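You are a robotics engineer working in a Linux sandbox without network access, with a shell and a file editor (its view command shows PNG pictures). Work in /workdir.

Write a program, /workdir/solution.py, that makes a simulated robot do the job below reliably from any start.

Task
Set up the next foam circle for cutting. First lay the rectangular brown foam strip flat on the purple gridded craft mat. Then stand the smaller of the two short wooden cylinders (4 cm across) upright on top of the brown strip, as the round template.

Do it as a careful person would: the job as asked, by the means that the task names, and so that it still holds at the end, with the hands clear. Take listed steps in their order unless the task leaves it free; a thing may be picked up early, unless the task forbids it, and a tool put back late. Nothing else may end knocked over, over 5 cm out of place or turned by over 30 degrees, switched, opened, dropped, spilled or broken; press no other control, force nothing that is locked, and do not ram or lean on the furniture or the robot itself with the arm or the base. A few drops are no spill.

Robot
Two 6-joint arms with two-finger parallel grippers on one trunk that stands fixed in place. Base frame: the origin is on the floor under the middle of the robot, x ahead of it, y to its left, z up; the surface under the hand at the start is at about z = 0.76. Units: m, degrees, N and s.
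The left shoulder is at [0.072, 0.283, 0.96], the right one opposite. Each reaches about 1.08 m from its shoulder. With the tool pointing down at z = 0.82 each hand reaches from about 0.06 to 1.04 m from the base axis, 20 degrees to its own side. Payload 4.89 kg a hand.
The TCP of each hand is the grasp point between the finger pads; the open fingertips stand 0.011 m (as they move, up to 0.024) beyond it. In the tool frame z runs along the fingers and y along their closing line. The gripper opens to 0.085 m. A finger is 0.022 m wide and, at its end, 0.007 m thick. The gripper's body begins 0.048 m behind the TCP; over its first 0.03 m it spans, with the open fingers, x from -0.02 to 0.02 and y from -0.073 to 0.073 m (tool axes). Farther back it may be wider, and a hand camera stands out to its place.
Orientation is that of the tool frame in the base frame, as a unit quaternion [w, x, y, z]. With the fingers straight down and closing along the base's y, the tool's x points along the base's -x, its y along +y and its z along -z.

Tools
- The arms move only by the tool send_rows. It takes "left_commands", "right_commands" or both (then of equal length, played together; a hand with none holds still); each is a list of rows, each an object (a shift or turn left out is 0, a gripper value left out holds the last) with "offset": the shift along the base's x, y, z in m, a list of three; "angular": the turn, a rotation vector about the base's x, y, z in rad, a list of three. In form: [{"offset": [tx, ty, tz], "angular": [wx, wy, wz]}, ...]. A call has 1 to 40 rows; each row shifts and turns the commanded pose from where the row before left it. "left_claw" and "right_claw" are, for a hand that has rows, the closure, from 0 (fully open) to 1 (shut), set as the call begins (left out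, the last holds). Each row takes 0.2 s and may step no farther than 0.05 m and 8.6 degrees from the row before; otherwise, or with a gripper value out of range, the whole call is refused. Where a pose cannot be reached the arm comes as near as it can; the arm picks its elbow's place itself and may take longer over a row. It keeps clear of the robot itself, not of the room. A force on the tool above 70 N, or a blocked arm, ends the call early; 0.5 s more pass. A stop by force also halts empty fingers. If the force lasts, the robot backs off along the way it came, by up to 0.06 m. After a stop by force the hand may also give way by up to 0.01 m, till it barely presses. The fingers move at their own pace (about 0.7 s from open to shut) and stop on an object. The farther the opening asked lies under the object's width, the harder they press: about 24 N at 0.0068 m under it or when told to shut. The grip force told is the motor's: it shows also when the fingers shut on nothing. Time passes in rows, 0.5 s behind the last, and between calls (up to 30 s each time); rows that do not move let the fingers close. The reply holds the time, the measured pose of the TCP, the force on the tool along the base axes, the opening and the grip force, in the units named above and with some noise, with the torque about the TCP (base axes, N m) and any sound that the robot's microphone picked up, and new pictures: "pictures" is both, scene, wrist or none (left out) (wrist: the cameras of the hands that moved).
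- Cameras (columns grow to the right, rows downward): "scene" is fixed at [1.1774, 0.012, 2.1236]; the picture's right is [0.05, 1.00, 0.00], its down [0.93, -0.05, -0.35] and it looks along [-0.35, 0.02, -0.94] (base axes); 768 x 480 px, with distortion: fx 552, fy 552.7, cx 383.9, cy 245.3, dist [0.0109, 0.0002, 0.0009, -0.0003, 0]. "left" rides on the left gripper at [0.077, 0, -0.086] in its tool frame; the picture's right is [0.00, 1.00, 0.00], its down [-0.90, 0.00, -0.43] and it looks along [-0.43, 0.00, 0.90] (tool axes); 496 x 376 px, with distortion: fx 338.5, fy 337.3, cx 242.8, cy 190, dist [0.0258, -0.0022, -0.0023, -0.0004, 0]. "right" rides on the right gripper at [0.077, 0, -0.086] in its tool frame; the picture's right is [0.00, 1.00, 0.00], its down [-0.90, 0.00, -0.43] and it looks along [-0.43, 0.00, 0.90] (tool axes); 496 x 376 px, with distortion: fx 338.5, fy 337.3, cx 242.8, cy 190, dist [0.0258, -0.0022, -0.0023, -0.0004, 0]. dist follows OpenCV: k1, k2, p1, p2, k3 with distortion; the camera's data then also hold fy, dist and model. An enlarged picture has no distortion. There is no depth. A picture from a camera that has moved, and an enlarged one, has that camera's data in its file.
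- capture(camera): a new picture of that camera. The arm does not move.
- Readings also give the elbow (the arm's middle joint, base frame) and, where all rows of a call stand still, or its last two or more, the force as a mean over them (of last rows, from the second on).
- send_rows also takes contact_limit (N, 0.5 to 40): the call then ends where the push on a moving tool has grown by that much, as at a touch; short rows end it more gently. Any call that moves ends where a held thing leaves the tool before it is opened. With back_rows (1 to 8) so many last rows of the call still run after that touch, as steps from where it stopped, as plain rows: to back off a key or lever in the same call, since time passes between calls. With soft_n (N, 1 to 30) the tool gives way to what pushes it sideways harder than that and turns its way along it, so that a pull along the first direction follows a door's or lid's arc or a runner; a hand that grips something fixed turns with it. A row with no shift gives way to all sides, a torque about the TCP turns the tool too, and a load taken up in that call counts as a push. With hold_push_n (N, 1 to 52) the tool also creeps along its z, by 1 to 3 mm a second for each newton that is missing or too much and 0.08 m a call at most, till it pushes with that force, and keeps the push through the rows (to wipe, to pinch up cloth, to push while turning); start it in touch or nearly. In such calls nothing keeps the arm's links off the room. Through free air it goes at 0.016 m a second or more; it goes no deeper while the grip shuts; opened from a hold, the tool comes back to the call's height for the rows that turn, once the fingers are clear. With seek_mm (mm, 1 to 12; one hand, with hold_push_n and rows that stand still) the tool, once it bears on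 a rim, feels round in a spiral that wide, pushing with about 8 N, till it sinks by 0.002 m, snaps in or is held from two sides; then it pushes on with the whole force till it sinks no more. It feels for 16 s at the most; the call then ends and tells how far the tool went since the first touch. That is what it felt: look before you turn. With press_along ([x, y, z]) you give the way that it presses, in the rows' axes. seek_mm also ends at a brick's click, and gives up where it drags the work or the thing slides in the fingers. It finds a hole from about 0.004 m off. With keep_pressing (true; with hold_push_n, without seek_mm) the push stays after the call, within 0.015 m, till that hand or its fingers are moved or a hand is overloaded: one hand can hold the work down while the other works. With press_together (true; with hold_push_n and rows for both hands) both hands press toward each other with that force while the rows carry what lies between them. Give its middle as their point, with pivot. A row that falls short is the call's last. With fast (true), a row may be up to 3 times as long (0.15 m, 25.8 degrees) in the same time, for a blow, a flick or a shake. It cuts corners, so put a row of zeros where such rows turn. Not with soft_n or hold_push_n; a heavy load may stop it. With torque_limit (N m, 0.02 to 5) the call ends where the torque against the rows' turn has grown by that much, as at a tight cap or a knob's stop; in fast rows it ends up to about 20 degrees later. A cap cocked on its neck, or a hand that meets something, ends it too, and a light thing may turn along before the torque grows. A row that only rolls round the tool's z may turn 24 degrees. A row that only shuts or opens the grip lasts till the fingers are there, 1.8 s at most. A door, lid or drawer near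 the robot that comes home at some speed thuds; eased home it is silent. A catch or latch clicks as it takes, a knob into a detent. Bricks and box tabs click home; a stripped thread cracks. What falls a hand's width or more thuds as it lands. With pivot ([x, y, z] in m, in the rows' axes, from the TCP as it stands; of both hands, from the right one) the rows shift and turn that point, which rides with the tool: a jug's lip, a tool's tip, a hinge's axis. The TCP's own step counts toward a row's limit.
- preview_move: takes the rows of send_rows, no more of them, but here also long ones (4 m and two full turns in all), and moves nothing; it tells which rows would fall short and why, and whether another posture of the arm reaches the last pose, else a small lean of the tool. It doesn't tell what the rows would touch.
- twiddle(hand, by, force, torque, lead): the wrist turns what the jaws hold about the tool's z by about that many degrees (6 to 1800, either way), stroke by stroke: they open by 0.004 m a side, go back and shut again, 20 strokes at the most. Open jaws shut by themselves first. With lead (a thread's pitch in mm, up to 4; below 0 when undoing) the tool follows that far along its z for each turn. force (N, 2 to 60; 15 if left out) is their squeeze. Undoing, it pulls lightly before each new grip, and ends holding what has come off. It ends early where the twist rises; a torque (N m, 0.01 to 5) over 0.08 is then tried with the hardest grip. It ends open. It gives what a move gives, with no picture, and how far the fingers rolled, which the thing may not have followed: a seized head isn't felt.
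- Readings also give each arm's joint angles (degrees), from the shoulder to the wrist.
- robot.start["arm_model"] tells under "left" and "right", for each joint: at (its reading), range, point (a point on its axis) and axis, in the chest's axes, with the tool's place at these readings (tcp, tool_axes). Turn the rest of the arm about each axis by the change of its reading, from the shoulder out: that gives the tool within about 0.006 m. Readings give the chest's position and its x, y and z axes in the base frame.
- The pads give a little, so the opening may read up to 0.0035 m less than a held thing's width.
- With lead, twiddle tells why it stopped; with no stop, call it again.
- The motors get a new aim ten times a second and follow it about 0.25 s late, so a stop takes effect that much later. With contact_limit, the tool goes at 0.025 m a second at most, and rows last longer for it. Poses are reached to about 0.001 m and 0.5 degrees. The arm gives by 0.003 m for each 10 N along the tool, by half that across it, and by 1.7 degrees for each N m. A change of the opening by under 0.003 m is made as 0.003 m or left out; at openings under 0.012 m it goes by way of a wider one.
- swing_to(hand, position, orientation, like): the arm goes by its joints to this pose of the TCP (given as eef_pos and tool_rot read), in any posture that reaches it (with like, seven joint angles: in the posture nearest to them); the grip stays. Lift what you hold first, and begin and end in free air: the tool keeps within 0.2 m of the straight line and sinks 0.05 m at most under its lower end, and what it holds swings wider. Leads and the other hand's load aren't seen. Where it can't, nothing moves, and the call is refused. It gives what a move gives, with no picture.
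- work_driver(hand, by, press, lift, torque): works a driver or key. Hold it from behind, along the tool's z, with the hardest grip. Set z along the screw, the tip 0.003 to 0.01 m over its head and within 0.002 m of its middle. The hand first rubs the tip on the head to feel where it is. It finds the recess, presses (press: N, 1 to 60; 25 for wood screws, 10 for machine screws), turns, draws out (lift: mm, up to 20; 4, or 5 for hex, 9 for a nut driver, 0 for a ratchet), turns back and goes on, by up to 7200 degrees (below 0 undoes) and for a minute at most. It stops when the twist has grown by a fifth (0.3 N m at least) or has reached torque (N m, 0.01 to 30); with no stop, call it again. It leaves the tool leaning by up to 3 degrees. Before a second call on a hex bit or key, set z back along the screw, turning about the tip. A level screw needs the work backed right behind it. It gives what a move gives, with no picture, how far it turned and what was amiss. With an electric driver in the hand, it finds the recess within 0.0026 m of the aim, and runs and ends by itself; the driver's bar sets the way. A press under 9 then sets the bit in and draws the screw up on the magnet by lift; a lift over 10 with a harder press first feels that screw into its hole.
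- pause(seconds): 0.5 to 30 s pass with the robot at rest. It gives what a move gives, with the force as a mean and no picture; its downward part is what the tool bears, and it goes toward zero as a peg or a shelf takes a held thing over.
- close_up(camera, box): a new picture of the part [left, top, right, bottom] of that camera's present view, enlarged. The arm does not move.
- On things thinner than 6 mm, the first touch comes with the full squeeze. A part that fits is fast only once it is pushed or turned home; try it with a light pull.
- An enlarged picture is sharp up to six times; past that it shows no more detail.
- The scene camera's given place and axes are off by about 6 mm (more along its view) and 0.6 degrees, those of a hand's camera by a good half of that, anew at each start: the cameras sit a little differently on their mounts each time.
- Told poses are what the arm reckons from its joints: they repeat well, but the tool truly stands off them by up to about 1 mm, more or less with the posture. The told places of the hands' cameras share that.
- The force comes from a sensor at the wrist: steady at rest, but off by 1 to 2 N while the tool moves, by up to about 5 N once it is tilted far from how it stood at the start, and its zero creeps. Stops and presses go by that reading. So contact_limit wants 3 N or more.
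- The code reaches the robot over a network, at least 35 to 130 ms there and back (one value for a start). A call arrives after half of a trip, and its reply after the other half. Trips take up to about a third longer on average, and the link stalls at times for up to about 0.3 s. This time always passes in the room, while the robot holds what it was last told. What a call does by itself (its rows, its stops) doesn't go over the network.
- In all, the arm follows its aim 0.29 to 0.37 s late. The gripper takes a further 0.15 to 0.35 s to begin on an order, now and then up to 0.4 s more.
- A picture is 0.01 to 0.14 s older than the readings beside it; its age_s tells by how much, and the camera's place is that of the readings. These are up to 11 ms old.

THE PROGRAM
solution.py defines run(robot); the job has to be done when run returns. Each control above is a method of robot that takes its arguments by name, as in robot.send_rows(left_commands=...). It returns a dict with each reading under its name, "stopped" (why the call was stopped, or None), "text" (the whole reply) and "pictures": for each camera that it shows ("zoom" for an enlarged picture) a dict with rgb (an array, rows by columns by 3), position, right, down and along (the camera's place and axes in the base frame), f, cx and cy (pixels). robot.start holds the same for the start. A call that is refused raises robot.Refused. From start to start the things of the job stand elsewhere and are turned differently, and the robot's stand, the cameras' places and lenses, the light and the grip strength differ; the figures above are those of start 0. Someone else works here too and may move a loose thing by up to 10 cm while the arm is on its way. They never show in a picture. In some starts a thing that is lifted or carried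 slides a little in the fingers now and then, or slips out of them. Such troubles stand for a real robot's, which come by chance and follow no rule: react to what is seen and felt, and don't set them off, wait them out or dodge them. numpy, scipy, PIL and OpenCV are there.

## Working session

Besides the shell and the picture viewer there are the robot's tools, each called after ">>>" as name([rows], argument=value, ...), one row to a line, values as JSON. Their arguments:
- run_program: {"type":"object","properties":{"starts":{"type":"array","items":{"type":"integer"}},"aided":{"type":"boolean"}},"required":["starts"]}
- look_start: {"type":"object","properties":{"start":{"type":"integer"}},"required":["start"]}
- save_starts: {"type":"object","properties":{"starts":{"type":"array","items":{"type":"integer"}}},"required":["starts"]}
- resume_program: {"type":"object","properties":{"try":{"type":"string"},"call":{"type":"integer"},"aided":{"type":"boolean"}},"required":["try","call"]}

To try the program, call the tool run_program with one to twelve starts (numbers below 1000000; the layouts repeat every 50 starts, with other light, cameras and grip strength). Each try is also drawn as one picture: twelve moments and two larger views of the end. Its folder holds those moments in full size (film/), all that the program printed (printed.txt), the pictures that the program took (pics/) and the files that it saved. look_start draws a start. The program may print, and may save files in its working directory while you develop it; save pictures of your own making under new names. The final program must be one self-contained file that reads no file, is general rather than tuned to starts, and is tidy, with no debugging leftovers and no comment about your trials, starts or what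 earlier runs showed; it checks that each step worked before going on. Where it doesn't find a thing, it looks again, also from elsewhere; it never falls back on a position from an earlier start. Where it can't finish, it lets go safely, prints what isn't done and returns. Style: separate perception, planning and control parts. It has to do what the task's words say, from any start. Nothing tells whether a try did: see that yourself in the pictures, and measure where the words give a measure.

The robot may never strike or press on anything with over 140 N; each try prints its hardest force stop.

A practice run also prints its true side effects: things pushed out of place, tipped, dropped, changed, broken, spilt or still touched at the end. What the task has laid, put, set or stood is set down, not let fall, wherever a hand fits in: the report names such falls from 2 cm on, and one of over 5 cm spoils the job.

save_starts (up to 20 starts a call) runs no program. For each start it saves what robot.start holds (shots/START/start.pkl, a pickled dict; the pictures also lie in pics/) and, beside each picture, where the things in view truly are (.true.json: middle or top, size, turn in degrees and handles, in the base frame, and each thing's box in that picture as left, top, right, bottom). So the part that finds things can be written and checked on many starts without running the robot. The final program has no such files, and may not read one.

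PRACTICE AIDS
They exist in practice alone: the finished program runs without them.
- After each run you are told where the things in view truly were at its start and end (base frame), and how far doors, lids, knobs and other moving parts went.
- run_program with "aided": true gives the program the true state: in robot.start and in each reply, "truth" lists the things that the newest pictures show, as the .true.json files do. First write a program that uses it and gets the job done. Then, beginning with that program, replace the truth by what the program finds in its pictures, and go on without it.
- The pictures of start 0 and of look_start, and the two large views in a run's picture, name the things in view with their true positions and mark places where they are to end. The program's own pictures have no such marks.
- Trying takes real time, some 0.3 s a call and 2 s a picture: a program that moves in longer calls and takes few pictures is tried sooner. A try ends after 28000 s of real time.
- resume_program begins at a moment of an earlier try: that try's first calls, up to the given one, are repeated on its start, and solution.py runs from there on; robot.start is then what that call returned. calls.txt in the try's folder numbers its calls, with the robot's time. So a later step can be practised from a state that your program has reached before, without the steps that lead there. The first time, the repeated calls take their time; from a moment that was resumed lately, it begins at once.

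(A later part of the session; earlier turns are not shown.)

>>> run_program(starts=[1,2,3,4,6,7,8,9,14,20], aided=true)

```text
start 1: the program ran to its end; ended at 90 s after 47 calls; force stops 0; side effects: none; picture: runs/009_start1/film.png
truly, at the start (base frame, m): foam strip middle [0.6, 0.012, 0.761], turned 58.0 degrees; gridded craft mat middle [0.983, -0.042, 0.765], turned -89.0 degrees; small wooden cake tier middle [0.579, -0.14, 0.77], turned 99.0 degrees; foam strip middle [0.729, -0.385, 0.761], turned -91.0 degrees; green foam scrap middle [0.76, 0.197, 0.765], turned -90.0 degrees; foam strip middle [0.725, -0.44, 0.761], turned -87.0 degrees; pink foam scrap middle [0.783, 0.18, 0.765], turned -90.0 degrees; foam disc middle [0.837, -0.37, 0.765], turned -90.0 degrees; doll plate middle [0.837, -0.37, 0.765], turned -90.0 degrees; foam cookie middle [0.815, -0.445, 0.761], turned -90.0 degrees; scroll wheel middle [0.873, 0.22, 0.777], turned to 0.0 degrees (shut 0.0, open 360.0); right mouse button middle [0.876, 0.232, 0.776], turned to -0.0 degrees (shut 0.0, open 1.0); pencil middle [0.864, 0.346, 0.763], turned -1.0 degrees; left mouse button middle [0.879, 0.208, 0.776], turned to -0.0 degrees (shut 0.0, open 1.0); punch lever middle [0.767, -0.615, 0.847], turned to -0.0 degrees (shut 0.0, open 20.0); punch ram middle [0.74, -0.615, 0.816], slid to 0.0 (shut 0.0, open 0.022)
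truly, at the end (base frame, m): foam strip middle [0.916, 0.005, 0.767], turned 80.0 degrees; gridded craft mat middle [0.984, -0.042, 0.765], turned -89.0 degrees; small wooden cake tier middle [0.914, 0.005, 0.778], turned 115.0 degrees; punch ram middle [0.74, -0.615, 0.816], slid to 0.0 (shut 0.0, open 0.022); punch lever middle [0.767, -0.615, 0.847], turned to -0.0 degrees (shut 0.0, open 20.0); punch catch drawer middle [0.721, -0.615, 0.769], slid to 0.0 (shut 0.0, open 0.062); index card middle [0.715, 0.66, 0.761], turned -86.0 degrees; circle punch middle [0.755, -0.615, 0.8], turned -90.0 degrees; foam strip middle [0.725, -0.44, 0.761], turned -87.0 degrees; glue dish middle [0.72, -0.745, 0.771], turned -90.0 degrees; rubber stamp middle [0.73, 0.8, 0.799], turned -80.0 degrees; foam strip middle [0.729, -0.385, 0.761], turned -91.0 degrees
truly, parts that move: scroll wheel turns from 0 (shut) to 360 (open) degrees: 0 at the start, 0 to 0 on the way, 0 at the end; right mouse button turns from 0 (shut) to 1 (open) degrees: -0 at the start, -0 to -0 on the way, -0 at the end; left mouse button turns from 0 (shut) to 1 (open) degrees: -0 at the start, -0 to -0 on the way, -0 at the end; punch lever turns from 0 (shut) to 20 (open) degrees: -0 at the start, -0 to -0 on the way, -0 at the end; punch ram slides from 0 (shut) to 22 (open) mm: 0 at the start, 0 to 0 on the way, 0 at the end; punch catch drawer slides from 0 (shut) to 62 (open) mm: 0 at the start, 0 to 0 on the way, 0 at the end; middle left desk drawer slides from 0 (shut) to 320 (open) mm: 0 at the start, 0 to 0 on the way, 0 at the end
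The cylinder stands 1.3 mm along and 0.6 mm across from the strip's middle.
Looking again, as the hand's camera did not see the thing.
Done: the cylinder stands on the strip, on the mat.

start 2: the program ran to its end; ended at 75 s after 39 calls; force stops 0; side effects: none; picture: runs/009_start2/film.png
truly, at the start (base frame, m): foam strip middle [0.573, -0.296, 0.761], turned -137.0 degrees; gridded craft mat middle [1.033, -0.042, 0.765], turned -89.0 degrees; small wooden cake tier middle [0.641, -0.124, 0.77], turned -27.0 degrees; foam strip middle [0.779, -0.385, 0.761], turned -91.0 degrees; foam strip middle [0.775, -0.44, 0.761], turned -87.0 degrees; green foam scrap middle [0.81, 0.197, 0.765], turned -90.0 degrees; pink foam scrap middle [0.833, 0.18, 0.765], turned -90.0 degrees; middle right desk drawer middle [0.621, -0.251, 0.649], slid to 0.0 (shut 0.0, open 0.32); punch ram middle [0.79, -0.615, 0.816], slid to 0.0 (shut 0.0, open 0.022); punch lever middle [0.817, -0.615, 0.847], turned to -0.0 degrees (shut 0.0, open 20.0); punch catch drawer middle [0.771, -0.615, 0.769], slid to 0.0 (shut 0.0, open 0.062)
truly, at the end (base frame, m): foam strip middle [0.962, 0.002, 0.767], turned -101.0 degrees; gridded craft mat middle [1.033, -0.042, 0.765], turned -89.0 degrees; small wooden cake tier middle [0.962, 0.002, 0.778], turned -8.0 degrees; punch ram middle [0.79, -0.615, 0.816], slid to 0.0 (shut 0.0, open 0.022); punch lever middle [0.817, -0.615, 0.847], turned to -0.0 degrees (shut 0.0, open 20.0); punch catch drawer middle [0.771, -0.615, 0.769], slid to 0.0 (shut 0.0, open 0.062); index card middle [0.765, 0.66, 0.761], turned -86.0 degrees; circle punch middle [0.805, -0.615, 0.8], turned -90.0 degrees; foam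 strip middle [0.775, -0.44, 0.761], turned -87.0 degrees; glue dish middle [0.77, -0.745, 0.771], turned -90.0 degrees
truly, parts that move: middle right desk drawer slides from 0 (shut) to 320 (open) mm: 0 at the start, 0 to 0 on the way, 0 at the end; punch ram slides from 0 (shut) to 22 (open) mm: 0 at the start, 0 to 0 on the way, 0 at the end; punch lever turns from 0 (shut) to 20 (open) degrees: -0 at the start, -0 to -0 on the way, -0 at the end; punch catch drawer slides from 0 (shut) to 62 (open) mm: 0 at the start, 0 to 0 on the way, 0 at the end; left mouse button turns from 0 (shut) to 1 (open) degrees: -0 at the start, -0 to -0 on the way, -0 at the end; scroll wheel turns from 0 (shut) to 360 (open) degrees: 0 at the start, 0 to 0 on the way, 0 at the end; right mouse button turns from 0 (shut) to 1 (open) degrees: -0 at the start, -0 to -0 on the way, -0 at the end
The cylinder stands -0.1 mm along and 0.2 mm across from the strip's middle.
Done: the cylinder stands on the strip, on the mat.

start 3: the program ran to its end; ended at 113 s after 58 calls; force stops 0; side effects: none; picture: runs/009_start3/film.png
truly, at the start (base frame, m): foam strip middle [0.526, -0.221, 0.761], turned 171.0 degrees; gridded craft mat middle [0.983, -0.041, 0.765], turned -89.0 degrees; small wooden cake tier middle [0.652, -0.092, 0.77], turned -47.0 degrees; foam strip middle [0.729, -0.385, 0.761], turned -91.0 degrees; foam strip middle [0.725, -0.44, 0.761], turned -87.0 degrees; foam cookie middle [0.815, -0.445, 0.761], turned -90.0 degrees; foam disc middle [0.837, -0.37, 0.765], turned -90.0 degrees; doll plate middle [0.837, -0.37, 0.765], turned -90.0 degrees; punch lever middle [0.767, -0.615, 0.847], turned to -0.0 degrees (shut 0.0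, open 20.0); punch ram middle [0.74, -0.615, 0.816], slid to 0.0 (shut 0.0, open 0.022); foam cookie middle [0.84, -0.48, 0.761], turned -90.0 degrees; punch catch drawer middle [0.721, -0.615, 0.769], slid to 0.0 (shut 0.0, open 0.062); large wooden cake tier middle [0.835, -0.535, 0.77], turned -90.0 degrees; circle punch middle [0.755, -0.615, 0.8], turned -90.0 degrees; green foam scrap middle [0.76, 0.197, 0.765], turned -90.0 degrees; pink foam scrap middle [0.783, 0.18, 0.765], turned -90.0 degrees
truly, at the end (base frame, m): foam strip middle [0.92, 0.002, 0.767], turned -101.0 degrees; gridded craft mat middle [0.983, -0.041, 0.765], turned -89.0 degrees; small wooden cake tier middle [0.92, 0.003, 0.778], turned -28.0 degrees; punch ram middle [0.74, -0.615, 0.816], slid to 0.0 (shut 0.0, open 0.022); punch lever middle [0.767, -0.615, 0.847], turned to -0.0 degrees (shut 0.0, open 20.0); punch catch drawer middle [0.721, -0.615, 0.769], slid to 0.0 (shut 0.0, open 0.062); index card middle [0.715, 0.66, 0.761], turned -86.0 degrees; circle punch middle [0.755, -0.615, 0.8], turned -90.0 degrees; foam strip middle [0.725, -0.44, 0.761], turned -87.0 degrees; glue dish middle [0.72, -0.745, 0.771], turned -90.0 degrees; rubber stamp middle [0.73, 0.8, 0.799], turned -80.0 degrees; foam strip middle [0.729, -0.385, 0.761], turned -91.0 degrees
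truly, parts that move: punch lever turns from 0 (shut) to 20 (open) degrees: -0 at the start, -0 to -0 on the way, -0 at the end; punch ram slides from 0 (shut) to 22 (open) mm: 0 at the start, 0 to 0 on the way, 0 at the end; punch catch drawer slides from 0 (shut) to 62 (open) mm: 0 at the start, 0 to 0 on the way, 0 at the end; left mouse button turns from 0 (shut) to 1 (open) degrees: -0 at the start, -0 to -0 on the way, -0 at the end; scroll wheel turns from 0 (shut) to 360 (open) degrees: 0 at the start, 0 to 0 on the way, 0 at the end; right mouse button turns from 0 (shut) to 1 (open) degrees: -0 at the start, -0 to -0 on the way, -0 at the end
Looking again, as the strip was not where it had been.
The cylinder stands -0.1 mm along and -0.3 mm across from the strip's middle.
Done: the cylinder stands on the strip, on the mat.

start 4: the program ran to its end; ended at 79 s after 44 calls; force stops 0; side effects: none; picture: runs/009_start4/film.png
truly, at the start (base frame, m): foam strip middle [0.599, 0.024, 0.761], turned 112.0 degrees; gridded craft mat middle [0.934, 0.008, 0.765], turned -89.0 degrees; small wooden cake tier middle [0.456, -0.068, 0.77], turned 159.0 degrees; foam strip middle [0.679, -0.335, 0.761], turned -91.0 degrees; foam strip middle [0.675, -0.39, 0.761], turned -87.0 degrees; foam disc middle [0.787, -0.32, 0.765], turned -90.0 degrees; doll plate middle [0.787, -0.32, 0.765], turned -90.0 degrees; foam cookie middle [0.765, -0.395, 0.761], turned -90.0 degrees; green foam scrap middle [0.71, 0.247, 0.765], turned -90.0 degrees; pink foam scrap middle [0.733, 0.23, 0.765], turned -90.0 degrees; foam cookie middle [0.79, -0.43, 0.761], turned -90.0 degrees; punch lever middle [0.717, -0.565, 0.847], turned to -0.0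 degrees (shut 0.0, open 20.0); large wooden cake tier middle [0.785, -0.485, 0.77], turned -90.0 degrees; foam disc middle [0.875, -0.32, 0.765], turned -90.0 degrees; punch ram middle [0.69, -0.565, 0.816], slid to 0.0 (shut 0.0, open 0.022); doll plate middle [0.875, -0.32, 0.765], turned -90.0 degrees
truly, at the end (base frame, m): foam strip middle [0.866, 0.054, 0.767], turned 99.0 degrees; gridded craft mat middle [0.934, 0.008, 0.765], turned -89.0 degrees; small wooden cake tier middle [0.866, 0.053, 0.778], turned 167.0 degrees; punch lever middle [0.717, -0.565, 0.847], turned to -0.0 degrees (shut 0.0, open 20.0); punch ram middle [0.69, -0.565, 0.816], slid to 0.0 (shut 0.0, open 0.022); punch catch drawer middle [0.671, -0.565, 0.769], slid to 0.0 (shut 0.0, open 0.062); circle punch middle [0.705, -0.565, 0.8], turned -90.0 degrees; glue dish middle [0.67, -0.695, 0.771], turned -90.0 degrees; index card middle [0.665, 0.71, 0.761], turned -86.0 degrees; foam strip middle [0.675, -0.39, 0.761], turned -87.0 degrees; large wooden cake tier middle [0.785, -0.485, 0.77], turned -90.0 degrees; foam strip middle [0.679, -0.335, 0.761], turned -91.0 degrees; rubber stamp middle [0.68, 0.85, 0.799], turned -80.0 degrees; foam cookie middle [0.765, -0.395, 0.761], turned -90.0 degrees
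truly, parts that move: punch lever turns from 0 (shut) to 20 (open) degrees: -0 at the start, -0 to -0 on the way, -0 at the end; punch ram slides from 0 (shut) to 22 (open) mm: 0 at the start, 0 to 0 on the way, 0 at the end; punch catch drawer slides from 0 (shut) to 62 (open) mm: 0 at the start, 0 to 0 on the way, 0 at the end; left mouse button turns from 0 (shut) to 1 (open) degrees: -0 at the start, -0 to -0 on the way, -0 at the end; scroll wheel turns from 0 (shut) to 360 (open) degrees: 0 at the start, 0 to 0 on the way, 0 at the end; right mouse button turns from 0 (shut) to 1 (open) degrees: -0 at the start, -0 to -0 on the way, -0 at the end
The cylinder stands 0.3 mm along and -0.5 mm across from the strip's middle.
Done: the cylinder stands on the strip, on the mat.

start 6: the program ran to its end; ended at 156 s after 82 calls; force stops 0; side effects: none; picture: runs/009_start6/film.png
truly, at the start (base frame, m): foam strip middle [0.561, -0.004, 0.761], turned 179.0 degrees; gridded craft mat middle [0.983, -0.042, 0.765], turned -89.0 degrees; small wooden cake tier middle [0.646, 0.224, 0.77], turned -100.0 degrees; green foam scrap middle [0.76, 0.197, 0.765], turned -90.0 degrees; pink foam scrap middle [0.783, 0.18, 0.765], turned -90.0 degrees; foam strip middle [0.729, -0.385, 0.761], turned -91.0 degrees; pencil middle [0.864, 0.346, 0.763], turned -1.0 degrees; scroll wheel middle [0.873, 0.22, 0.777], turned to 0.0 degrees (shut 0.0, open 360.0); right mouse button middle [0.876, 0.232, 0.776], turned to -0.0 degrees (shut 0.0, open 1.0); left mouse button middle [0.879, 0.208, 0.776], turned to -0.0 degrees (shut 0.0, open 1.0); foam strip middle [0.725, -0.44, 0.761], turned -87.0 degrees; computer mouse middle [0.904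, 0.223, 0.776], turned -83.0 degrees; foam disc middle [0.837, -0.37, 0.765], turned -90.0 degrees; doll plate middle [0.837, -0.37, 0.765], turned -90.0 degrees
truly, at the end (base frame, m): foam strip middle [0.93, 0.0, 0.767], turned -98.0 degrees; gridded craft mat middle [0.984, -0.042, 0.765], turned -89.0 degrees; small wooden cake tier middle [0.931, -0.001, 0.778], turned -125.0 degrees; punch ram middle [0.74, -0.615, 0.816], slid to 0.0 (shut 0.0, open 0.022); punch lever middle [0.767, -0.615, 0.847], turned to -0.0 degrees (shut 0.0, open 20.0); punch catch drawer middle [0.721, -0.615, 0.769], slid to 0.0 (shut 0.0, open 0.062); index card middle [0.715, 0.66, 0.761], turned -86.0 degrees; circle punch middle [0.755, -0.615, 0.8], turned -90.0 degrees; foam strip middle [0.725, -0.44, 0.761], turned -87.0 degrees; glue dish middle [0.72, -0.745, 0.771], turned -90.0 degrees; rubber stamp middle [0.73, 0.8, 0.799], turned -80.0 degrees; foam strip middle [0.729, -0.385, 0.761], turned -91.0 degrees
truly, parts that move: scroll wheel turns from 0 (shut) to 360 (open) degrees: 0 at the start, 0 to 0 on the way, 0 at the end; right mouse button turns from 0 (shut) to 1 (open) degrees: -0 at the start, -0 to -0 on the way, -0 at the end; left mouse button turns from 0 (shut) to 1 (open) degrees: -0 at the start, -0 to -0 on the way, -0 at the end; punch ram slides from 0 (shut) to 22 (open) mm: 0 at the start, 0 to 0 on the way, 0 at the end; punch lever turns from 0 (shut) to 20 (open) degrees: -0 at the start, -0 to -0 on the way, -0 at the end; punch catch drawer slides from 0 (shut) to 62 (open) mm: 0 at the start, 0 to 0 on the way, 0 at the end
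Looking again, as the thing slipped out of the fingers.
Looking again, as the thing slipped out of the fingers.
Looking again, as the thing slipped out of the fingers.
The cylinder stands -1.0 mm along and 0.4 mm across from the strip's middle.
Done: the cylinder stands on the strip, on the mat.

start 7: the program ran to its end; ended at 77 s after 39 calls; force stops 0; side effects: none; picture: runs/009_start7/film.png
truly, at the start (base frame, m): foam strip middle [0.668, -0.208, 0.761], turned -56.0 degrees; gridded craft mat middle [1.033, -0.041, 0.765], turned -89.0 degrees; small wooden cake tier middle [0.469, -0.035, 0.77], turned 123.0 degrees; foam strip middle [0.775, -0.44, 0.761], turned -87.0 degrees; punch lever middle [0.817, -0.615, 0.847], turned to -0.0 degrees (shut 0.0, open 20.0); foam strip middle [0.779, -0.385, 0.761], turned -91.0 degrees; punch ram middle [0.79, -0.615, 0.816], slid to 0.0 (shut 0.0, open 0.022); green foam scrap middle [0.81, 0.197, 0.765], turned -90.0 degrees; pink foam scrap middle [0.833, 0.18, 0.765], turned -90.0 degrees; punch catch drawer middle [0.771, -0.615, 0.769], slid to 0.0 (shut 0.0, open 0.062); circle punch middle [0.805, -0.615, 0.8], turned -90.0 degrees; foam cookie middle [0.865, -0.445, 0.761], turned -90.0 degrees; foam disc middle [0.887, -0.37, 0.765], turned -90.0 degrees; doll plate middle [0.887, -0.37, 0.765], turned -90.0 degrees; foam cookie middle [0.89, -0.48, 0.761], turned -90.0 degrees; large wooden cake tier middle [0.885, -0.535, 0.77], turned -90.0 degrees
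truly, at the end (base frame, m): foam strip middle [0.958, 0.006, 0.767], turned 81.0 degrees; gridded craft mat middle [1.033, -0.041, 0.765], turned -89.0 degrees; small wooden cake tier middle [0.958, 0.005, 0.778], turned 119.0 degrees; punch ram middle [0.79, -0.615, 0.816], slid to 0.0 (shut 0.0, open 0.022); punch lever middle [0.817, -0.615, 0.847], turned to -0.0 degrees (shut 0.0, open 20.0); punch catch drawer middle [0.771, -0.615, 0.769], slid to 0.0 (shut 0.0, open 0.062); circle punch middle [0.805, -0.615, 0.8], turned -90.0 degrees; foam strip middle [0.775, -0.44, 0.761], turned -87.0 degrees
truly, parts that move: punch lever turns from 0 (shut) to 20 (open) degrees: -0 at the start, -0 to -0 on the way, -0 at the end; punch ram slides from 0 (shut) to 22 (open) mm: 0 at the start, 0 to 0 on the way, 0 at the end; punch catch drawer slides from 0 (shut) to 62 (open) mm: 0 at the start, 0 to 0 on the way, 0 at the end; left mouse button turns from 0 (shut) to 1 (open) degrees: -0 at the start, -0 to -0 on the way, -0 at the end; scroll wheel turns from 0 (shut) to 360 (open) degrees: 0 at the start, 0 to 0 on the way, 0 at the end; right mouse button turns from 0 (shut) to 1 (open) degrees: -0 at the start, -0 to -0 on the way, -0 at the end
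The cylinder stands -0.3 mm along and 0.6 mm across from the strip's middle.
Done: the cylinder stands on the strip, on the mat.

start 8: the program ran to its end; ended at 114 s after 57 calls; force stops 0; side effects: none; picture: runs/009_start8/film.png
truly, at the start (base frame, m): foam strip middle [0.663, -0.006, 0.761], turned -172.0 degrees; gridded craft mat middle [1.034, 0.008, 0.765], turned -89.0 degrees; small wooden cake tier middle [0.538, 0.272, 0.77], turned 19.0 degrees; foam strip middle [0.779, -0.335, 0.761], turned -91.0 degrees; green foam scrap middle [0.81, 0.247, 0.765], turned -90.0 degrees; pink foam scrap middle [0.833, 0.23, 0.765], turned -90.0 degrees; foam strip middle [0.775, -0.39, 0.761], turned -87.0 degrees; foam disc middle [0.887, -0.32, 0.765], turned -90.0 degrees; doll plate middle [0.887, -0.32, 0.765], turned -90.0 degrees; foam cookie middle [0.865, -0.395, 0.761], turned -90.0 degrees; pencil middle [0.914, 0.396, 0.763], turned -1.0 degrees; scroll wheel middle [0.923, 0.27, 0.777], turned to 0.0 degrees (shut 0.0, open 360.0); right mouse button middle [0.926, 0.282, 0.776], turned to -0.0 degrees (shut 0.0, open 1.0); left mouse button middle [0.929, 0.258, 0.776], turned to -0.0 degrees (shut 0.0, open 1.0); foam cookie middle [0.89, -0.43, 0.761], turned -90.0 degrees; computer mouse middle [0.954, 0.273, 0.776], turned -83.0 degrees
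truly, at the end (base frame, m): foam strip middle [0.985, 0.058, 0.767], turned 100.0 degrees; gridded craft mat middle [1.034, 0.008, 0.765], turned -89.0 degrees; small wooden cake tier middle [0.985, 0.057, 0.778], turned -27.0 degrees; punch ram middle [0.79, -0.565, 0.816], slid to 0.0 (shut 0.0, open 0.022); punch lever middle [0.817, -0.565, 0.847], turned to -0.0 degrees (shut 0.0, open 20.0); punch catch drawer middle [0.771, -0.565, 0.769], slid to 0.0 (shut 0.0, open 0.062); glue dish middle [0.77, -0.695, 0.771], turned -90.0 degrees; index card middle [0.765, 0.71, 0.761], turned -86.0 degrees; circle punch middle [0.805, -0.565, 0.8], turned -90.0 degrees
truly, parts that move: scroll wheel turns from 0 (shut) to 360 (open) degrees: 0 at the start, 0 to 0 on the way, 0 at the end; right mouse button turns from 0 (shut) to 1 (open) degrees: -0 at the start, -0 to -0 on the way, -0 at the end; left mouse button turns from 0 (shut) to 1 (open) degrees: -0 at the start, -0 to -0 on the way, -0 at the end; punch catch drawer slides from 0 (shut) to 62 (open) mm: 0 at the start, 0 to 0 on the way, 0 at the end; punch ram slides from 0 (shut) to 22 (open) mm: 0 at the start, 0 to 0 on the way, 0 at the end; punch lever turns from 0 (shut) to 20 (open) degrees: -0 at the start, -0 to -0 on the way, -0 at the end
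The cylinder stands 0.3 mm along and -0.7 mm across from the strip's middle.
Looking again, as neither arm can make the move.
Looking again, as neither arm can make the move.
Looking again, as neither arm can make the move.
Looking again, as neither arm can make the move.
Looking again, as neither arm can make the move.
Looking again, as neither arm can make the move.
Looking again, as neither arm can make the move.
Looking again, as neither arm can make the move.
Looking again, as neither arm can make the move.
Looking again, as neither arm can make the move.
Looking again, as neither arm can make the move.
Looking again, as neither arm can make the move.
Not done: the strip is not on the mat, nor the cylinder on the strip.

start 9: the program ran to its end; ended at 79 s after 40 calls; force stops 0; side effects: none; picture: runs/009_start9/film.png
truly, at the start (base frame, m): foam strip middle [0.535, -0.285, 0.761], turned -178.0 degrees; gridded craft mat middle [0.933, -0.042, 0.765], turned -89.0 degrees; small wooden cake tier middle [0.589, 0.22, 0.77], turned -144.0 degrees; foam strip middle [0.679, -0.385, 0.761], turned -91.0 degrees; foam disc middle [0.787, -0.37, 0.765], turned -90.0 degrees; doll plate middle [0.787, -0.37, 0.765], turned -90.0 degrees; foam strip middle [0.675, -0.44, 0.761], turned -87.0 degrees; foam cookie middle [0.765, -0.445, 0.761], turned -90.0 degrees; foam cookie middle [0.79, -0.48, 0.761], turned -90.0 degrees; foam disc middle [0.875, -0.37, 0.765], turned -90.0 degrees; doll plate middle [0.875, -0.37, 0.765], turned -90.0 degrees; green foam scrap middle [0.71, 0.197, 0.765], turned -90.0 degrees; pink foam scrap middle [0.733, 0.18, 0.765], turned -90.0 degrees; large wooden cake tier middle [0.785, -0.535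, 0.77], turned -90.0 degrees; punch lever middle [0.717, -0.615, 0.847], turned to -0.0 degrees (shut 0.0, open 20.0); pencil middle [0.814, 0.346, 0.763], turned -1.0 degrees
truly, at the end (base frame, m): foam strip middle [0.874, 0.005, 0.767], turned -99.0 degrees; gridded craft mat middle [0.934, -0.042, 0.765], turned -89.0 degrees; small wooden cake tier middle [0.874, 0.004, 0.778], turned -172.0 degrees; punch lever middle [0.717, -0.615, 0.847], turned to -0.0 degrees (shut 0.0, open 20.0); punch ram middle [0.69, -0.615, 0.816], slid to 0.0 (shut 0.0, open 0.022); punch catch drawer middle [0.671, -0.615, 0.769], slid to 0.0 (shut 0.0, open 0.062); index card middle [0.665, 0.66, 0.761], turned -86.0 degrees; circle punch middle [0.705, -0.615, 0.8], turned -90.0 degrees; foam strip middle [0.675, -0.44, 0.761], turned -87.0 degrees; glue dish middle [0.67, -0.745, 0.771], turned -90.0 degrees; rubber stamp middle [0.68, 0.8, 0.799], turned -80.0 degrees; foam strip middle [0.679, -0.385, 0.761], turned -91.0 degrees; large wooden cake tier middle [0.785, -0.535, 0.77], turned -90.0 degrees; foam cookie middle [0.765, -0.445, 0.761], turned -90.0 degrees; foam cookie middle [0.79, -0.48, 0.761], turned -90.0 degrees
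truly, parts that move: punch lever turns from 0 (shut) to 20 (open) degrees: -0 at the start, -0 to -0 on the way, -0 at the end; punch ram slides from 0 (shut) to 22 (open) mm: 0 at the start, 0 to 0 on the way, 0 at the end; punch catch drawer slides from 0 (shut) to 62 (open) mm: 0 at the start, 0 to 0 on the way, 0 at the end; middle right desk drawer slides from 0 (shut) to 320 (open) mm: 0 at the start, 0 to 0 on the way, 0 at the end; left mouse button turns from 0 (shut) to 1 (open) degrees: -0 at the start, -0 to -0 on the way, -0 at the end; scroll wheel turns from 0 (shut) to 360 (open) degrees: 0 at the start, 0 to 0 on the way, 0 at the end; right mouse button turns from 0 (shut) to 1 (open) degrees: -0 at the start, -0 to -0 on the way, -0 at the end; middle left desk drawer slides from 0 (shut) to 320 (open) mm: 0 at the start, 0 to 0 on the way, 0 at the end
The cylinder stands -0.2 mm along and 0.4 mm across from the strip's middle.
Done: the cylinder stands on the strip, on the mat.

start 14: the program ran to its end; ended at 82 s after 40 calls; force stops 0; side effects: none; picture: runs/009_start14/film.png
truly, at the start (base frame, m): foam strip middle [0.432, -0.087, 0.761], turned -65.0 degrees; gridded craft mat middle [0.983, -0.041, 0.765], turned -89.0 degrees; small wooden cake tier middle [0.561, -0.07, 0.77], turned 111.0 degrees; green foam scrap middle [0.76, 0.197, 0.765], turned -90.0 degrees; pink foam scrap middle [0.783, 0.18, 0.765], turned -90.0 degrees; foam strip middle [0.729, -0.385, 0.761], turned -91.0 degrees; scroll wheel middle [0.873, 0.22, 0.777], turned to 0.0 degrees (shut 0.0, open 360.0); left mouse button middle [0.879, 0.208, 0.776], turned to -0.0 degrees (shut 0.0, open 1.0); foam strip middle [0.725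, -0.44, 0.761], turned -87.0 degrees; right mouse button middle [0.876, 0.233, 0.776], turned to -0.0 degrees (shut 0.0, open 1.0); computer mouse middle [0.903, 0.224, 0.776], turned -83.0 degrees; pencil middle [0.863, 0.346, 0.763], turned -1.0 degrees; punch lever middle [0.767, -0.615, 0.847], turned to -0.0 degrees (shut 0.0, open 20.0); punch ram middle [0.74, -0.615, 0.816], slid to 0.0 (shut 0.0, open 0.022); foam cookie middle [0.815, -0.445, 0.761], turned -90.0 degrees; foam disc middle [0.837, -0.37, 0.765], turned -90.0 degrees
truly, at the end (base frame, m): foam strip middle [0.93, 0.005, 0.767], turned -79.0 degrees; gridded craft mat middle [0.983, -0.042, 0.765], turned -89.0 degrees; small wooden cake tier middle [0.931, 0.004, 0.778], turned 116.0 degrees; punch ram middle [0.74, -0.615, 0.816], slid to 0.0 (shut 0.0, open 0.022); punch lever middle [0.767, -0.615, 0.847], turned to -0.0 degrees (shut 0.0, open 20.0); punch catch drawer middle [0.721, -0.615, 0.769], slid to 0.0 (shut 0.0, open 0.062); index card middle [0.715, 0.66, 0.761], turned -86.0 degrees; circle punch middle [0.755, -0.615, 0.8], turned -90.0 degrees; foam strip middle [0.725, -0.44, 0.761], turned -87.0 degrees; glue dish middle [0.72, -0.745, 0.771], turned -90.0 degrees; rubber stamp middle [0.73, 0.8, 0.799], turned -80.0 degrees; foam strip middle [0.729, -0.385, 0.761], turned -91.0 degrees
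truly, parts that move: scroll wheel turns from 0 (shut) to 360 (open) degrees: 0 at the start, 0 to 0 on the way, 0 at the end; left mouse button turns from 0 (shut) to 1 (open) degrees: -0 at the start, -0 to -0 on the way, -0 at the end; right mouse button turns from 0 (shut) to 1 (open) degrees: -0 at the start, -0 to -0 on the way, -0 at the end; punch lever turns from 0 (shut) to 20 (open) degrees: -0 at the start, -0 to -0 on the way, -0 at the end; punch ram slides from 0 (shut) to 22 (open) mm: 0 at the start, 0 to 0 on the way, 0 at the end; punch catch drawer slides from 0 (shut) to 62 (open) mm: 0 at the start, 0 to 0 on the way, 0 at the end
The cylinder stands 0.4 mm along and -0.5 mm across from the strip's middle.
Done: the cylinder stands on the strip, on the mat.

start 20: the program ran to its end; ended at 78 s after 45 calls; force stops 0; side effects: none; picture: runs/009_start20/film.png
truly, at the start (base frame, m): foam strip middle [0.42, 0.182, 0.761], turned -178.0 degrees; gridded craft mat middle [0.984, 0.008, 0.765], turned -89.0 degrees; small wooden cake tier middle [0.476, 0.155, 0.77], turned -128.0 degrees; foam strip middle [0.729, -0.335, 0.761], turned -91.0 degrees; foam strip middle [0.725, -0.39, 0.761], turned -87.0 degrees; foam disc middle [0.837, -0.32, 0.765], turned -90.0 degrees; doll plate middle [0.837, -0.32, 0.765], turned -90.0 degrees; foam cookie middle [0.815, -0.395, 0.761], turned -90.0 degrees; foam cookie middle [0.84, -0.43, 0.761], turned -90.0 degrees; foam disc middle [0.925, -0.32, 0.765], turned -90.0 degrees; doll plate middle [0.925, -0.32, 0.765], turned -90.0 degrees; large wooden cake tier middle [0.835, -0.485, 0.77], turned -90.0 degrees; punch lever middle [0.767, -0.565, 0.847], turned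 to -0.0 degrees (shut 0.0, open 20.0); green foam scrap middle [0.76, 0.247, 0.765], turned -90.0 degrees; punch ram middle [0.74, -0.565, 0.816], slid to 0.0 (shut 0.0, open 0.022); pink foam scrap middle [0.783, 0.23, 0.765], turned -90.0 degrees
truly, at the end (base frame, m): foam strip middle [0.926, 0.053, 0.767], turned 100.0 degrees; gridded craft mat middle [0.984, 0.008, 0.765], turned -89.0 degrees; small wooden cake tier middle [0.927, 0.053, 0.778], turned -178.0 degrees; punch ram middle [0.74, -0.565, 0.816], slid to 0.0 (shut 0.0, open 0.022); punch lever middle [0.767, -0.565, 0.847], turned to -0.0 degrees (shut 0.0, open 20.0); punch catch drawer middle [0.721, -0.565, 0.769], slid to 0.0 (shut 0.0, open 0.062); glue dish middle [0.72, -0.695, 0.771], turned -90.0 degrees; circle punch middle [0.755, -0.565, 0.8], turned -90.0 degrees; index card middle [0.715, 0.71, 0.761], turned -86.0 degrees; foam strip middle [0.725, -0.39, 0.761], turned -87.0 degrees
truly, parts that move: punch lever turns from 0 (shut) to 20 (open) degrees: -0 at the start, -0 to -0 on the way, -0 at the end; punch ram slides from 0 (shut) to 22 (open) mm: 0 at the start, 0 to 0 on the way, 0 at the end; punch catch drawer slides from 0 (shut) to 62 (open) mm: 0 at the start, 0 to 0 on the way, 0 at the end; left mouse button turns from 0 (shut) to 1 (open) degrees: -0 at the start, -0 to -0 on the way, -0 at the end; right mouse button turns from 0 (shut) to 1 (open) degrees: -0 at the start, -0 to -0 on the way, -0 at the end
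The cylinder stands 0.7 mm along and -0.0 mm across from the strip's middle.
Done: the cylinder stands on the strip, on the mat.
```

```bash
cd /workdir && for s in 1 3; do echo "== $s"; cut -c1-200 runs/009_start$s/log.txt | sed -n '16,60p' | grep -v "n=1 " ; done; ls runs/009_start1/pics runs/009_start3/pics runs/009_start8/pics | grep png | tr '\n' ' '
```

```text
== 1
16 send right t=32.8 n=5 [0.917, 0.0058, 0.9241] F[-0.3, 0.6, 1.6] op=0.0605 g=0.1 J[22, 62, 0, 40, 130, 106, -152] 
17 send right t=38.4 n=24 [0.4897, -0.5805, 1.0628] F[-0.5, 0.3, 0.7] op=0.0605 g=0.0 J[-38, -6, 0, 107, 101, 90, -38] 
18 capt scene t=None [('foam ', [0.915, 0.005, 0.767], 80.0, 0), ('small', [0.579, -0.14, 0.77], 99.0, 0)]
19 send right t=45.2 n=21 [0.5701, -0.1511, 0.9239] F[-1.1, 0.2, 1.4] op=0.0605 g=0.2 J[25, 17, 0, 117, 154, 116, -130] 
20 capt right t=None [('foam ', [0.915, 0.005, 0.767], 80.0, 0), ('small', [0.579, -0.14, 0.77], 99.0, 0)]
21 send right t=46.8 n=3 [0.5788, -0.1386, 0.8195] F[-1.1, 0.8, 2.0] op=0.0605 g=0.0 J[26, 31, 0, 117, 167, 116, -129] 
22 capt right t=None [('foam ', [0.915, 0.005, 0.767], 80.0, 0), ('small', [0.584, -0.187, 0.77], 95.0, 0)]
23 send right t=48.4 n=2 [0.5842, -0.1808, 0.8198] F[-1.0, 1.3, 1.1] op=0.0605 g=0.1 J[21, 29, 0, 121, 172, 114, -133] 
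24 capt right t=None [('foam ', [0.915, 0.005, 0.767], 80.0, 0), ('small', [0.59, -0.238, 0.77], 93.0, 0)]
25 send right t=50.0 n=2 [0.5894, -0.2332, 0.8191] F[-1.0, 1.2, 1.6] op=0.0605 g=0.1 J[15, 28, 0, 125, 177, 112, -140] 
26 capt right t=None [('foam ', [0.915, 0.005, 0.767], 80.0, 0), ('small', [0.59, -0.238, 0.77], 93.0, 0)]
28 send right t=55.0 n=17 [0.5906, -0.2355, 0.7818] F[-0.8, 0.8, 2.3] op=0.0605 g=0.3 J[14, 34, 0, 125, 183, 111, -140] stopped in row 15 (right hand): the force on the tool changed by as mu
30 send right t=58.2 n=3 [0.5905, -0.2355, 0.7901] F[-1.3, 1.1, 1.5] op=0.0392 g=21.7 J[15, 33, 0, 126, 183, 112, -140] 
31 send right t=59.8 n=4 [0.5904, -0.2356, 0.8199] F[-0.5, 0.6, 0.4] op=0.0392 g=21.2 J[15, 28, 0, 125, 177, 112, -140] 
32 send right t=63.7 n=16 [0.907, -0.0023, 0.82] F[-0.5, 0.8, 1.7] op=0.0389 g=21.0 J[22, 65, 0, 49, 142, 106, -153] 
33 capt right t=None [('foam ', [0.915, 0.005, 0.767], 80.0, 0), ('small', [0.906, -0.002, 0.799], 116.0, 2)]
35 capt right t=None [('foam ', [0.915, 0.005, 0.767], 80.0, 0), ('small', [0.915, 0.005, 0.786], 116.0, 2)]
37 send right t=68.1 n=11 [0.9147, 0.0053, 0.7989] F[-0.3, 0.9, 2.7] op=0.0389 g=20.6 J[22, 69, 0, 44, 141, 106, -152] stopped in row 6 (right hand): the force on the tool changed by as muc
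38 send right t=69.9 n=3 [0.9147, 0.0053, 0.7989] F[-0.1, 0.9, 2.2] op=0.0608 g=0.0 J[22, 69, 0, 44, 141, 106, -152] 
39 send right t=71.4 n=4 [0.9149, 0.0056, 0.8588] F[-0.6, 0.8, 1.2] op=0.0608 g=0.1 J[22, 65, 0, 44, 136, 106, -152] 
40 capt right t=None [('foam ', [0.916, 0.005, 0.767], 80.0, 0), ('small', [0.914, 0.005, 0.778], 115.0, 0)]
## The cylinder stands 1.3 mm along and 0.6 mm across from the strip's middle.
41 send right t=73.1 n=3 [0.9147, 0.0052, 0.9245] F[-0.5, 0.4, 0.8] op=0.0608 g=0.2 J[22, 61, 0, 41, 130, 106, -152] 
42 send right t=78.8 n=24 [0.489, -0.5799, 1.062] F[-0.6, 0.3, 0.4] op=0.0608 g=0.1 J[-37, -6, 0, 108, 101, 90, -38] 
43 capt scene t=None [('foam ', [0.916, 0.005, 0.767], 80.0, 0), ('small', [0.914, 0.005, 0.778], 115.0, 0)]
44 send right t=84.7 n=19 [0.2887, 0.1314, 0.9239] F[-1.5, 0.1, 1.3] op=0.0569 g=0.1 J[66, 28, 0, 89, 103, 119, -63] 
45 capt right t=None [('foam ', [0.916, 0.005, 0.767], 80.0, 0), ('small', [0.914, 0.005, 0.778], 115.0, 0)]
## Looking again, as the hand's camera did not see the thing.
46 send right t=89.4 n=19 [0.49, -0.5801, 1.0633] F[1.1, -0.2, 0.2] op=0.0569 g=0.1 J[-38, -6, 0, 108, 102, 90, -37] 
47 capt scene t=None [('foam ', [0.916, 0.005, 0.767], 80.0, 0), ('small', [0.914, 0.005, 0.778], 115.0, 0)]
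## Done: the cylinder stands on the strip, on the mat.
== 3
16 send right t=31.8 n=3 [0.9154, 0.003, 0.79] F[-3.1, 1.7, 1.0] op=0.0605 g=0.1 J[22, 70, 0, 45, 142, 107, -152] 
17 send right t=33.5 n=5 [0.9155, 0.003, 0.924] F[-2.2, 2.1, 0.3] op=0.0605 g=0.1 J[22, 61, 0, 41, 130, 107, -152] 
18 send right t=39.0 n=24 [0.4895, -0.58, 1.0624] F[-0.2, 1.0, -0.1] op=0.0605 g=0.2 J[-38, -6, 0, 108, 102, 90, -37] 
19 capt scene t=None [('foam ', [0.92, 0.002, 0.767], -101.0, 0), ('small', [0.652, -0.092, 0.77], -47.0, 0)]
20 send right t=45.2 n=21 [0.6414, -0.0925, 0.9242] F[-2.7, 1.7, 0.3] op=0.0605 g=0.1 J[27, 27, 0, 101, 147, 117, -127] 
21 capt right t=None [('foam ', [0.92, 0.002, 0.767], -101.0, 0), ('small', [0.652, -0.092, 0.77], -47.0, 0)]
22 send right t=46.8 n=3 [0.6449, -0.0889, 0.8201] F[-2.5, 1.5, 0.9] op=0.0605 g=0.0 J[27, 38, 0, 103, 159, 116, -127] 
23 capt right t=None [('foam ', [0.92, 0.002, 0.767], -101.0, 0), ('small', [0.652, -0.092, 0.77], -47.0, 0)]
25 send right t=51.8 n=17 [0.6463, -0.0888, 0.7809] F[-2.5, 1.5, 0.9] op=0.0605 g=0.1 J[27, 42, 0, 103, 164, 117, -127] stopped in row 16 (right hand): the force on the tool changed by as mu
27 send right t=55.3 n=3 [0.6464, -0.0885, 0.7893] F[-1.7, 1.3, -0.2] op=0.0391 g=23.5 J[27, 41, 0, 103, 163, 117, -127] 
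28 send right t=56.9 n=4 [0.6461, -0.0887, 0.8192] F[-2.5, 1.5, -0.6] op=0.0391 g=23.9 J[27, 38, 0, 103, 160, 116, -127] 
29 send right t=60.0 n=12 [0.9103, 0.0027, 0.8193] F[-2.8, 1.7, 0.6] op=0.0391 g=23.5 J[23, 66, 0, 46, 141, 107, -151] 
30 capt right t=None [('foam ', [0.92, 0.002, 0.767], -101.0, 0), ('small', [0.917, 0.001, 0.8], -28.0, 0)]
32 send right t=64.3 n=12 [0.6458, -0.0888, 0.8197] F[-1.8, 1.3, -0.3] op=0.0391 g=23.0 J[27, 38, 0, 103, 160, 116, -128] 
33 send right t=67.8 n=19 [0.646, -0.0881, 0.7893] F[-2.5, 1.4, 1.3] op=0.0391 g=23.1 J[27, 41, 0, 103, 163, 117, -127] stopped in row 14 (right hand): the force on the tool changed by as mu
34 send right t=69.5 n=3 [0.646, -0.0881, 0.7893] F[-2.5, 1.5, 0.6] op=0.06 g=0.0 J[27, 41, 0, 103, 163, 117, -127] 
35 send right t=71.2 n=5 [0.6453, -0.089, 0.9239] F[-2.9, 1.8, -0.3] op=0.06 g=0.1 J[27, 28, 0, 100, 146, 116, -127] 
36 send right t=76.2 n=21 [0.4895, -0.5794, 1.0623] F[-0.3, 0.6, -1.0] op=0.06 g=0.1 J[-37, -6, 0, 108, 102, 90, -37] 
## Looking again, as the strip was not where it had been.
37 capt scene t=None [('foam ', [0.92, 0.002, 0.767], -101.0, 0), ('small', [0.652, -0.091, 0.77], -48.0, 0)]
38 send right t=82.8 n=21 [0.6419, -0.0926, 0.9248] F[-2.7, 0.8, 0.0] op=0.06 g=0.0 J[27, 27, 0, 101, 147, 117, -128] 
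39 capt right t=None [('foam ', [0.92, 0.002, 0.767], -101.0, 0), ('small', [0.652, -0.091, 0.77], -48.0, 0)]
40 send right t=84.3 n=3 [0.6445, -0.0884, 0.8196] F[-2.6, 1.7, -0.3] op=0.06 g=0.1 J[27, 38, 0, 103, 160, 117, -127] 
41 capt right t=None [('foam ', [0.92, 0.002, 0.767], -101.0, 0), ('small', [0.652, -0.091, 0.77], -48.0, 0)]
43 send right t=89.4 n=17 [0.6458, -0.0874, 0.7812] F[-2.2, 0.6, 1.0] op=0.06 g=0.0 J[27, 42, 0, 103, 163, 116, -126] stopped in row 16 (right hand): the force on the tool changed by as mu
45 send right t=92.8 n=3 [0.6458, -0.0879, 0.7892] F[-2.3, 1.5, 1.0] op=0.0391 g=23.8 J[27, 41, 0, 103, 162, 116, -127] 
46 send right t=94.3 n=4 [0.6456, -0.0878, 0.8196] F[-2.8, 0.2, -0.7] op=0.0391 g=23.3 J[27, 38, 0, 102, 158, 116, -127] 
47 send right t=97.4 n=12 [0.9106, 0.0032, 0.8191] F[-2.5, 1.7, 0.1] op=0.0391 g=23.7 J[22, 66, 0, 46, 140, 107, -151] 
48 capt right t=None [('foam ', [0.92, 0.002, 0.767], -101.0, 0), ('small', [0.918, 0.002, 0.8], -28.0, 1)]
50 capt right t=None [('foam ', [0.92, 0.002, 0.767], -101.0, 0), ('small', [0.92, 0.002, 0.789], -28.0, 1)]
52 send right t=102.2 n=11 [0.9126, 0.0043, 0.797] F[-3.0, 1.4, 1.1] op=0.0391 g=23.5 J[23, 69, 0, 45, 141, 107, -151] stopped in row 7 (right hand): the force on the tool changed by as muc
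53 send right t=104.1 n=3 [0.9126, 0.0043, 0.7971] F[-3.1, 1.3, 0.5] op=0.06 g=0.1 J[23, 69, 0, 45, 141, 107, -151] 
54 send right t=105.6 n=4 [0.9126, 0.004, 0.8567] F[-2.8, 1.8, 0.5] op=0.06 g=0.0 J[23, 64, 0, 44, 136, 107, -151] 
55 capt right t=None [('foam ', [0.92, 0.002, 0.767], -101.0, 0), ('small', [0.92, 0.003, 0.778], -28.0, 0)]
## The cylinder stands -0.1 mm along and -0.3 mm across from the strip's middle.
56 send right t=107.2 n=3 [0.9121, 0.0039, 0.9246] F[-2.4, 1.7, 0.0] op=0.06 g=0.0 J[22, 60, 0, 42, 131, 107, -151] 
57 send right t=112.7 n=24 [0.4897, -0.58, 1.0624] F[-0.3, 0.7, 0.0] op=0.06 g=0.1 J[-38, -6, 0, 108, 101, 90, -37] 
58 capt scene t=None [('foam ', [0.92, 0.002, 0.767], -101.0, 0), ('small', [0.92, 0.003, 0.778], -28.0, 0)]
000_left.png 000_right.png 000_scene.png 003_scene.png 006_right.png 008_right.png 023_scene.png 026_right.png 028_right.png 030_right.png 032_right.png 042_right.png 044_right.png 050_right.png 054_scene.png 057_right.png 059_scene.png 000_left.png 000_right.png 000_scene.png 004_scene.png 006_right.png 009_right.png 025_scene.png 028_right.png 030_right.png 039_right.png 049_scene.png 052_right.png 054_right.png 063_right.png 065_right.png 071_right.png 075_scene.png 000_left.png 000_right.png 000_scene.png 004_scene.png 007_left.png 009_left.png 025_scene.png 028_left.png 030_left.png 032_left.png 034_left.png 044_left.png 047_left.png 053_left.png 058_scene.png 059_scene.png 060_scene.png 061_scene.png 062_scene.png 063_scene.png 064_scene.png 065_scene.png 066_scene.png 067_scene.png 068_scene.png 069_scene.png 070_scene.png 
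```

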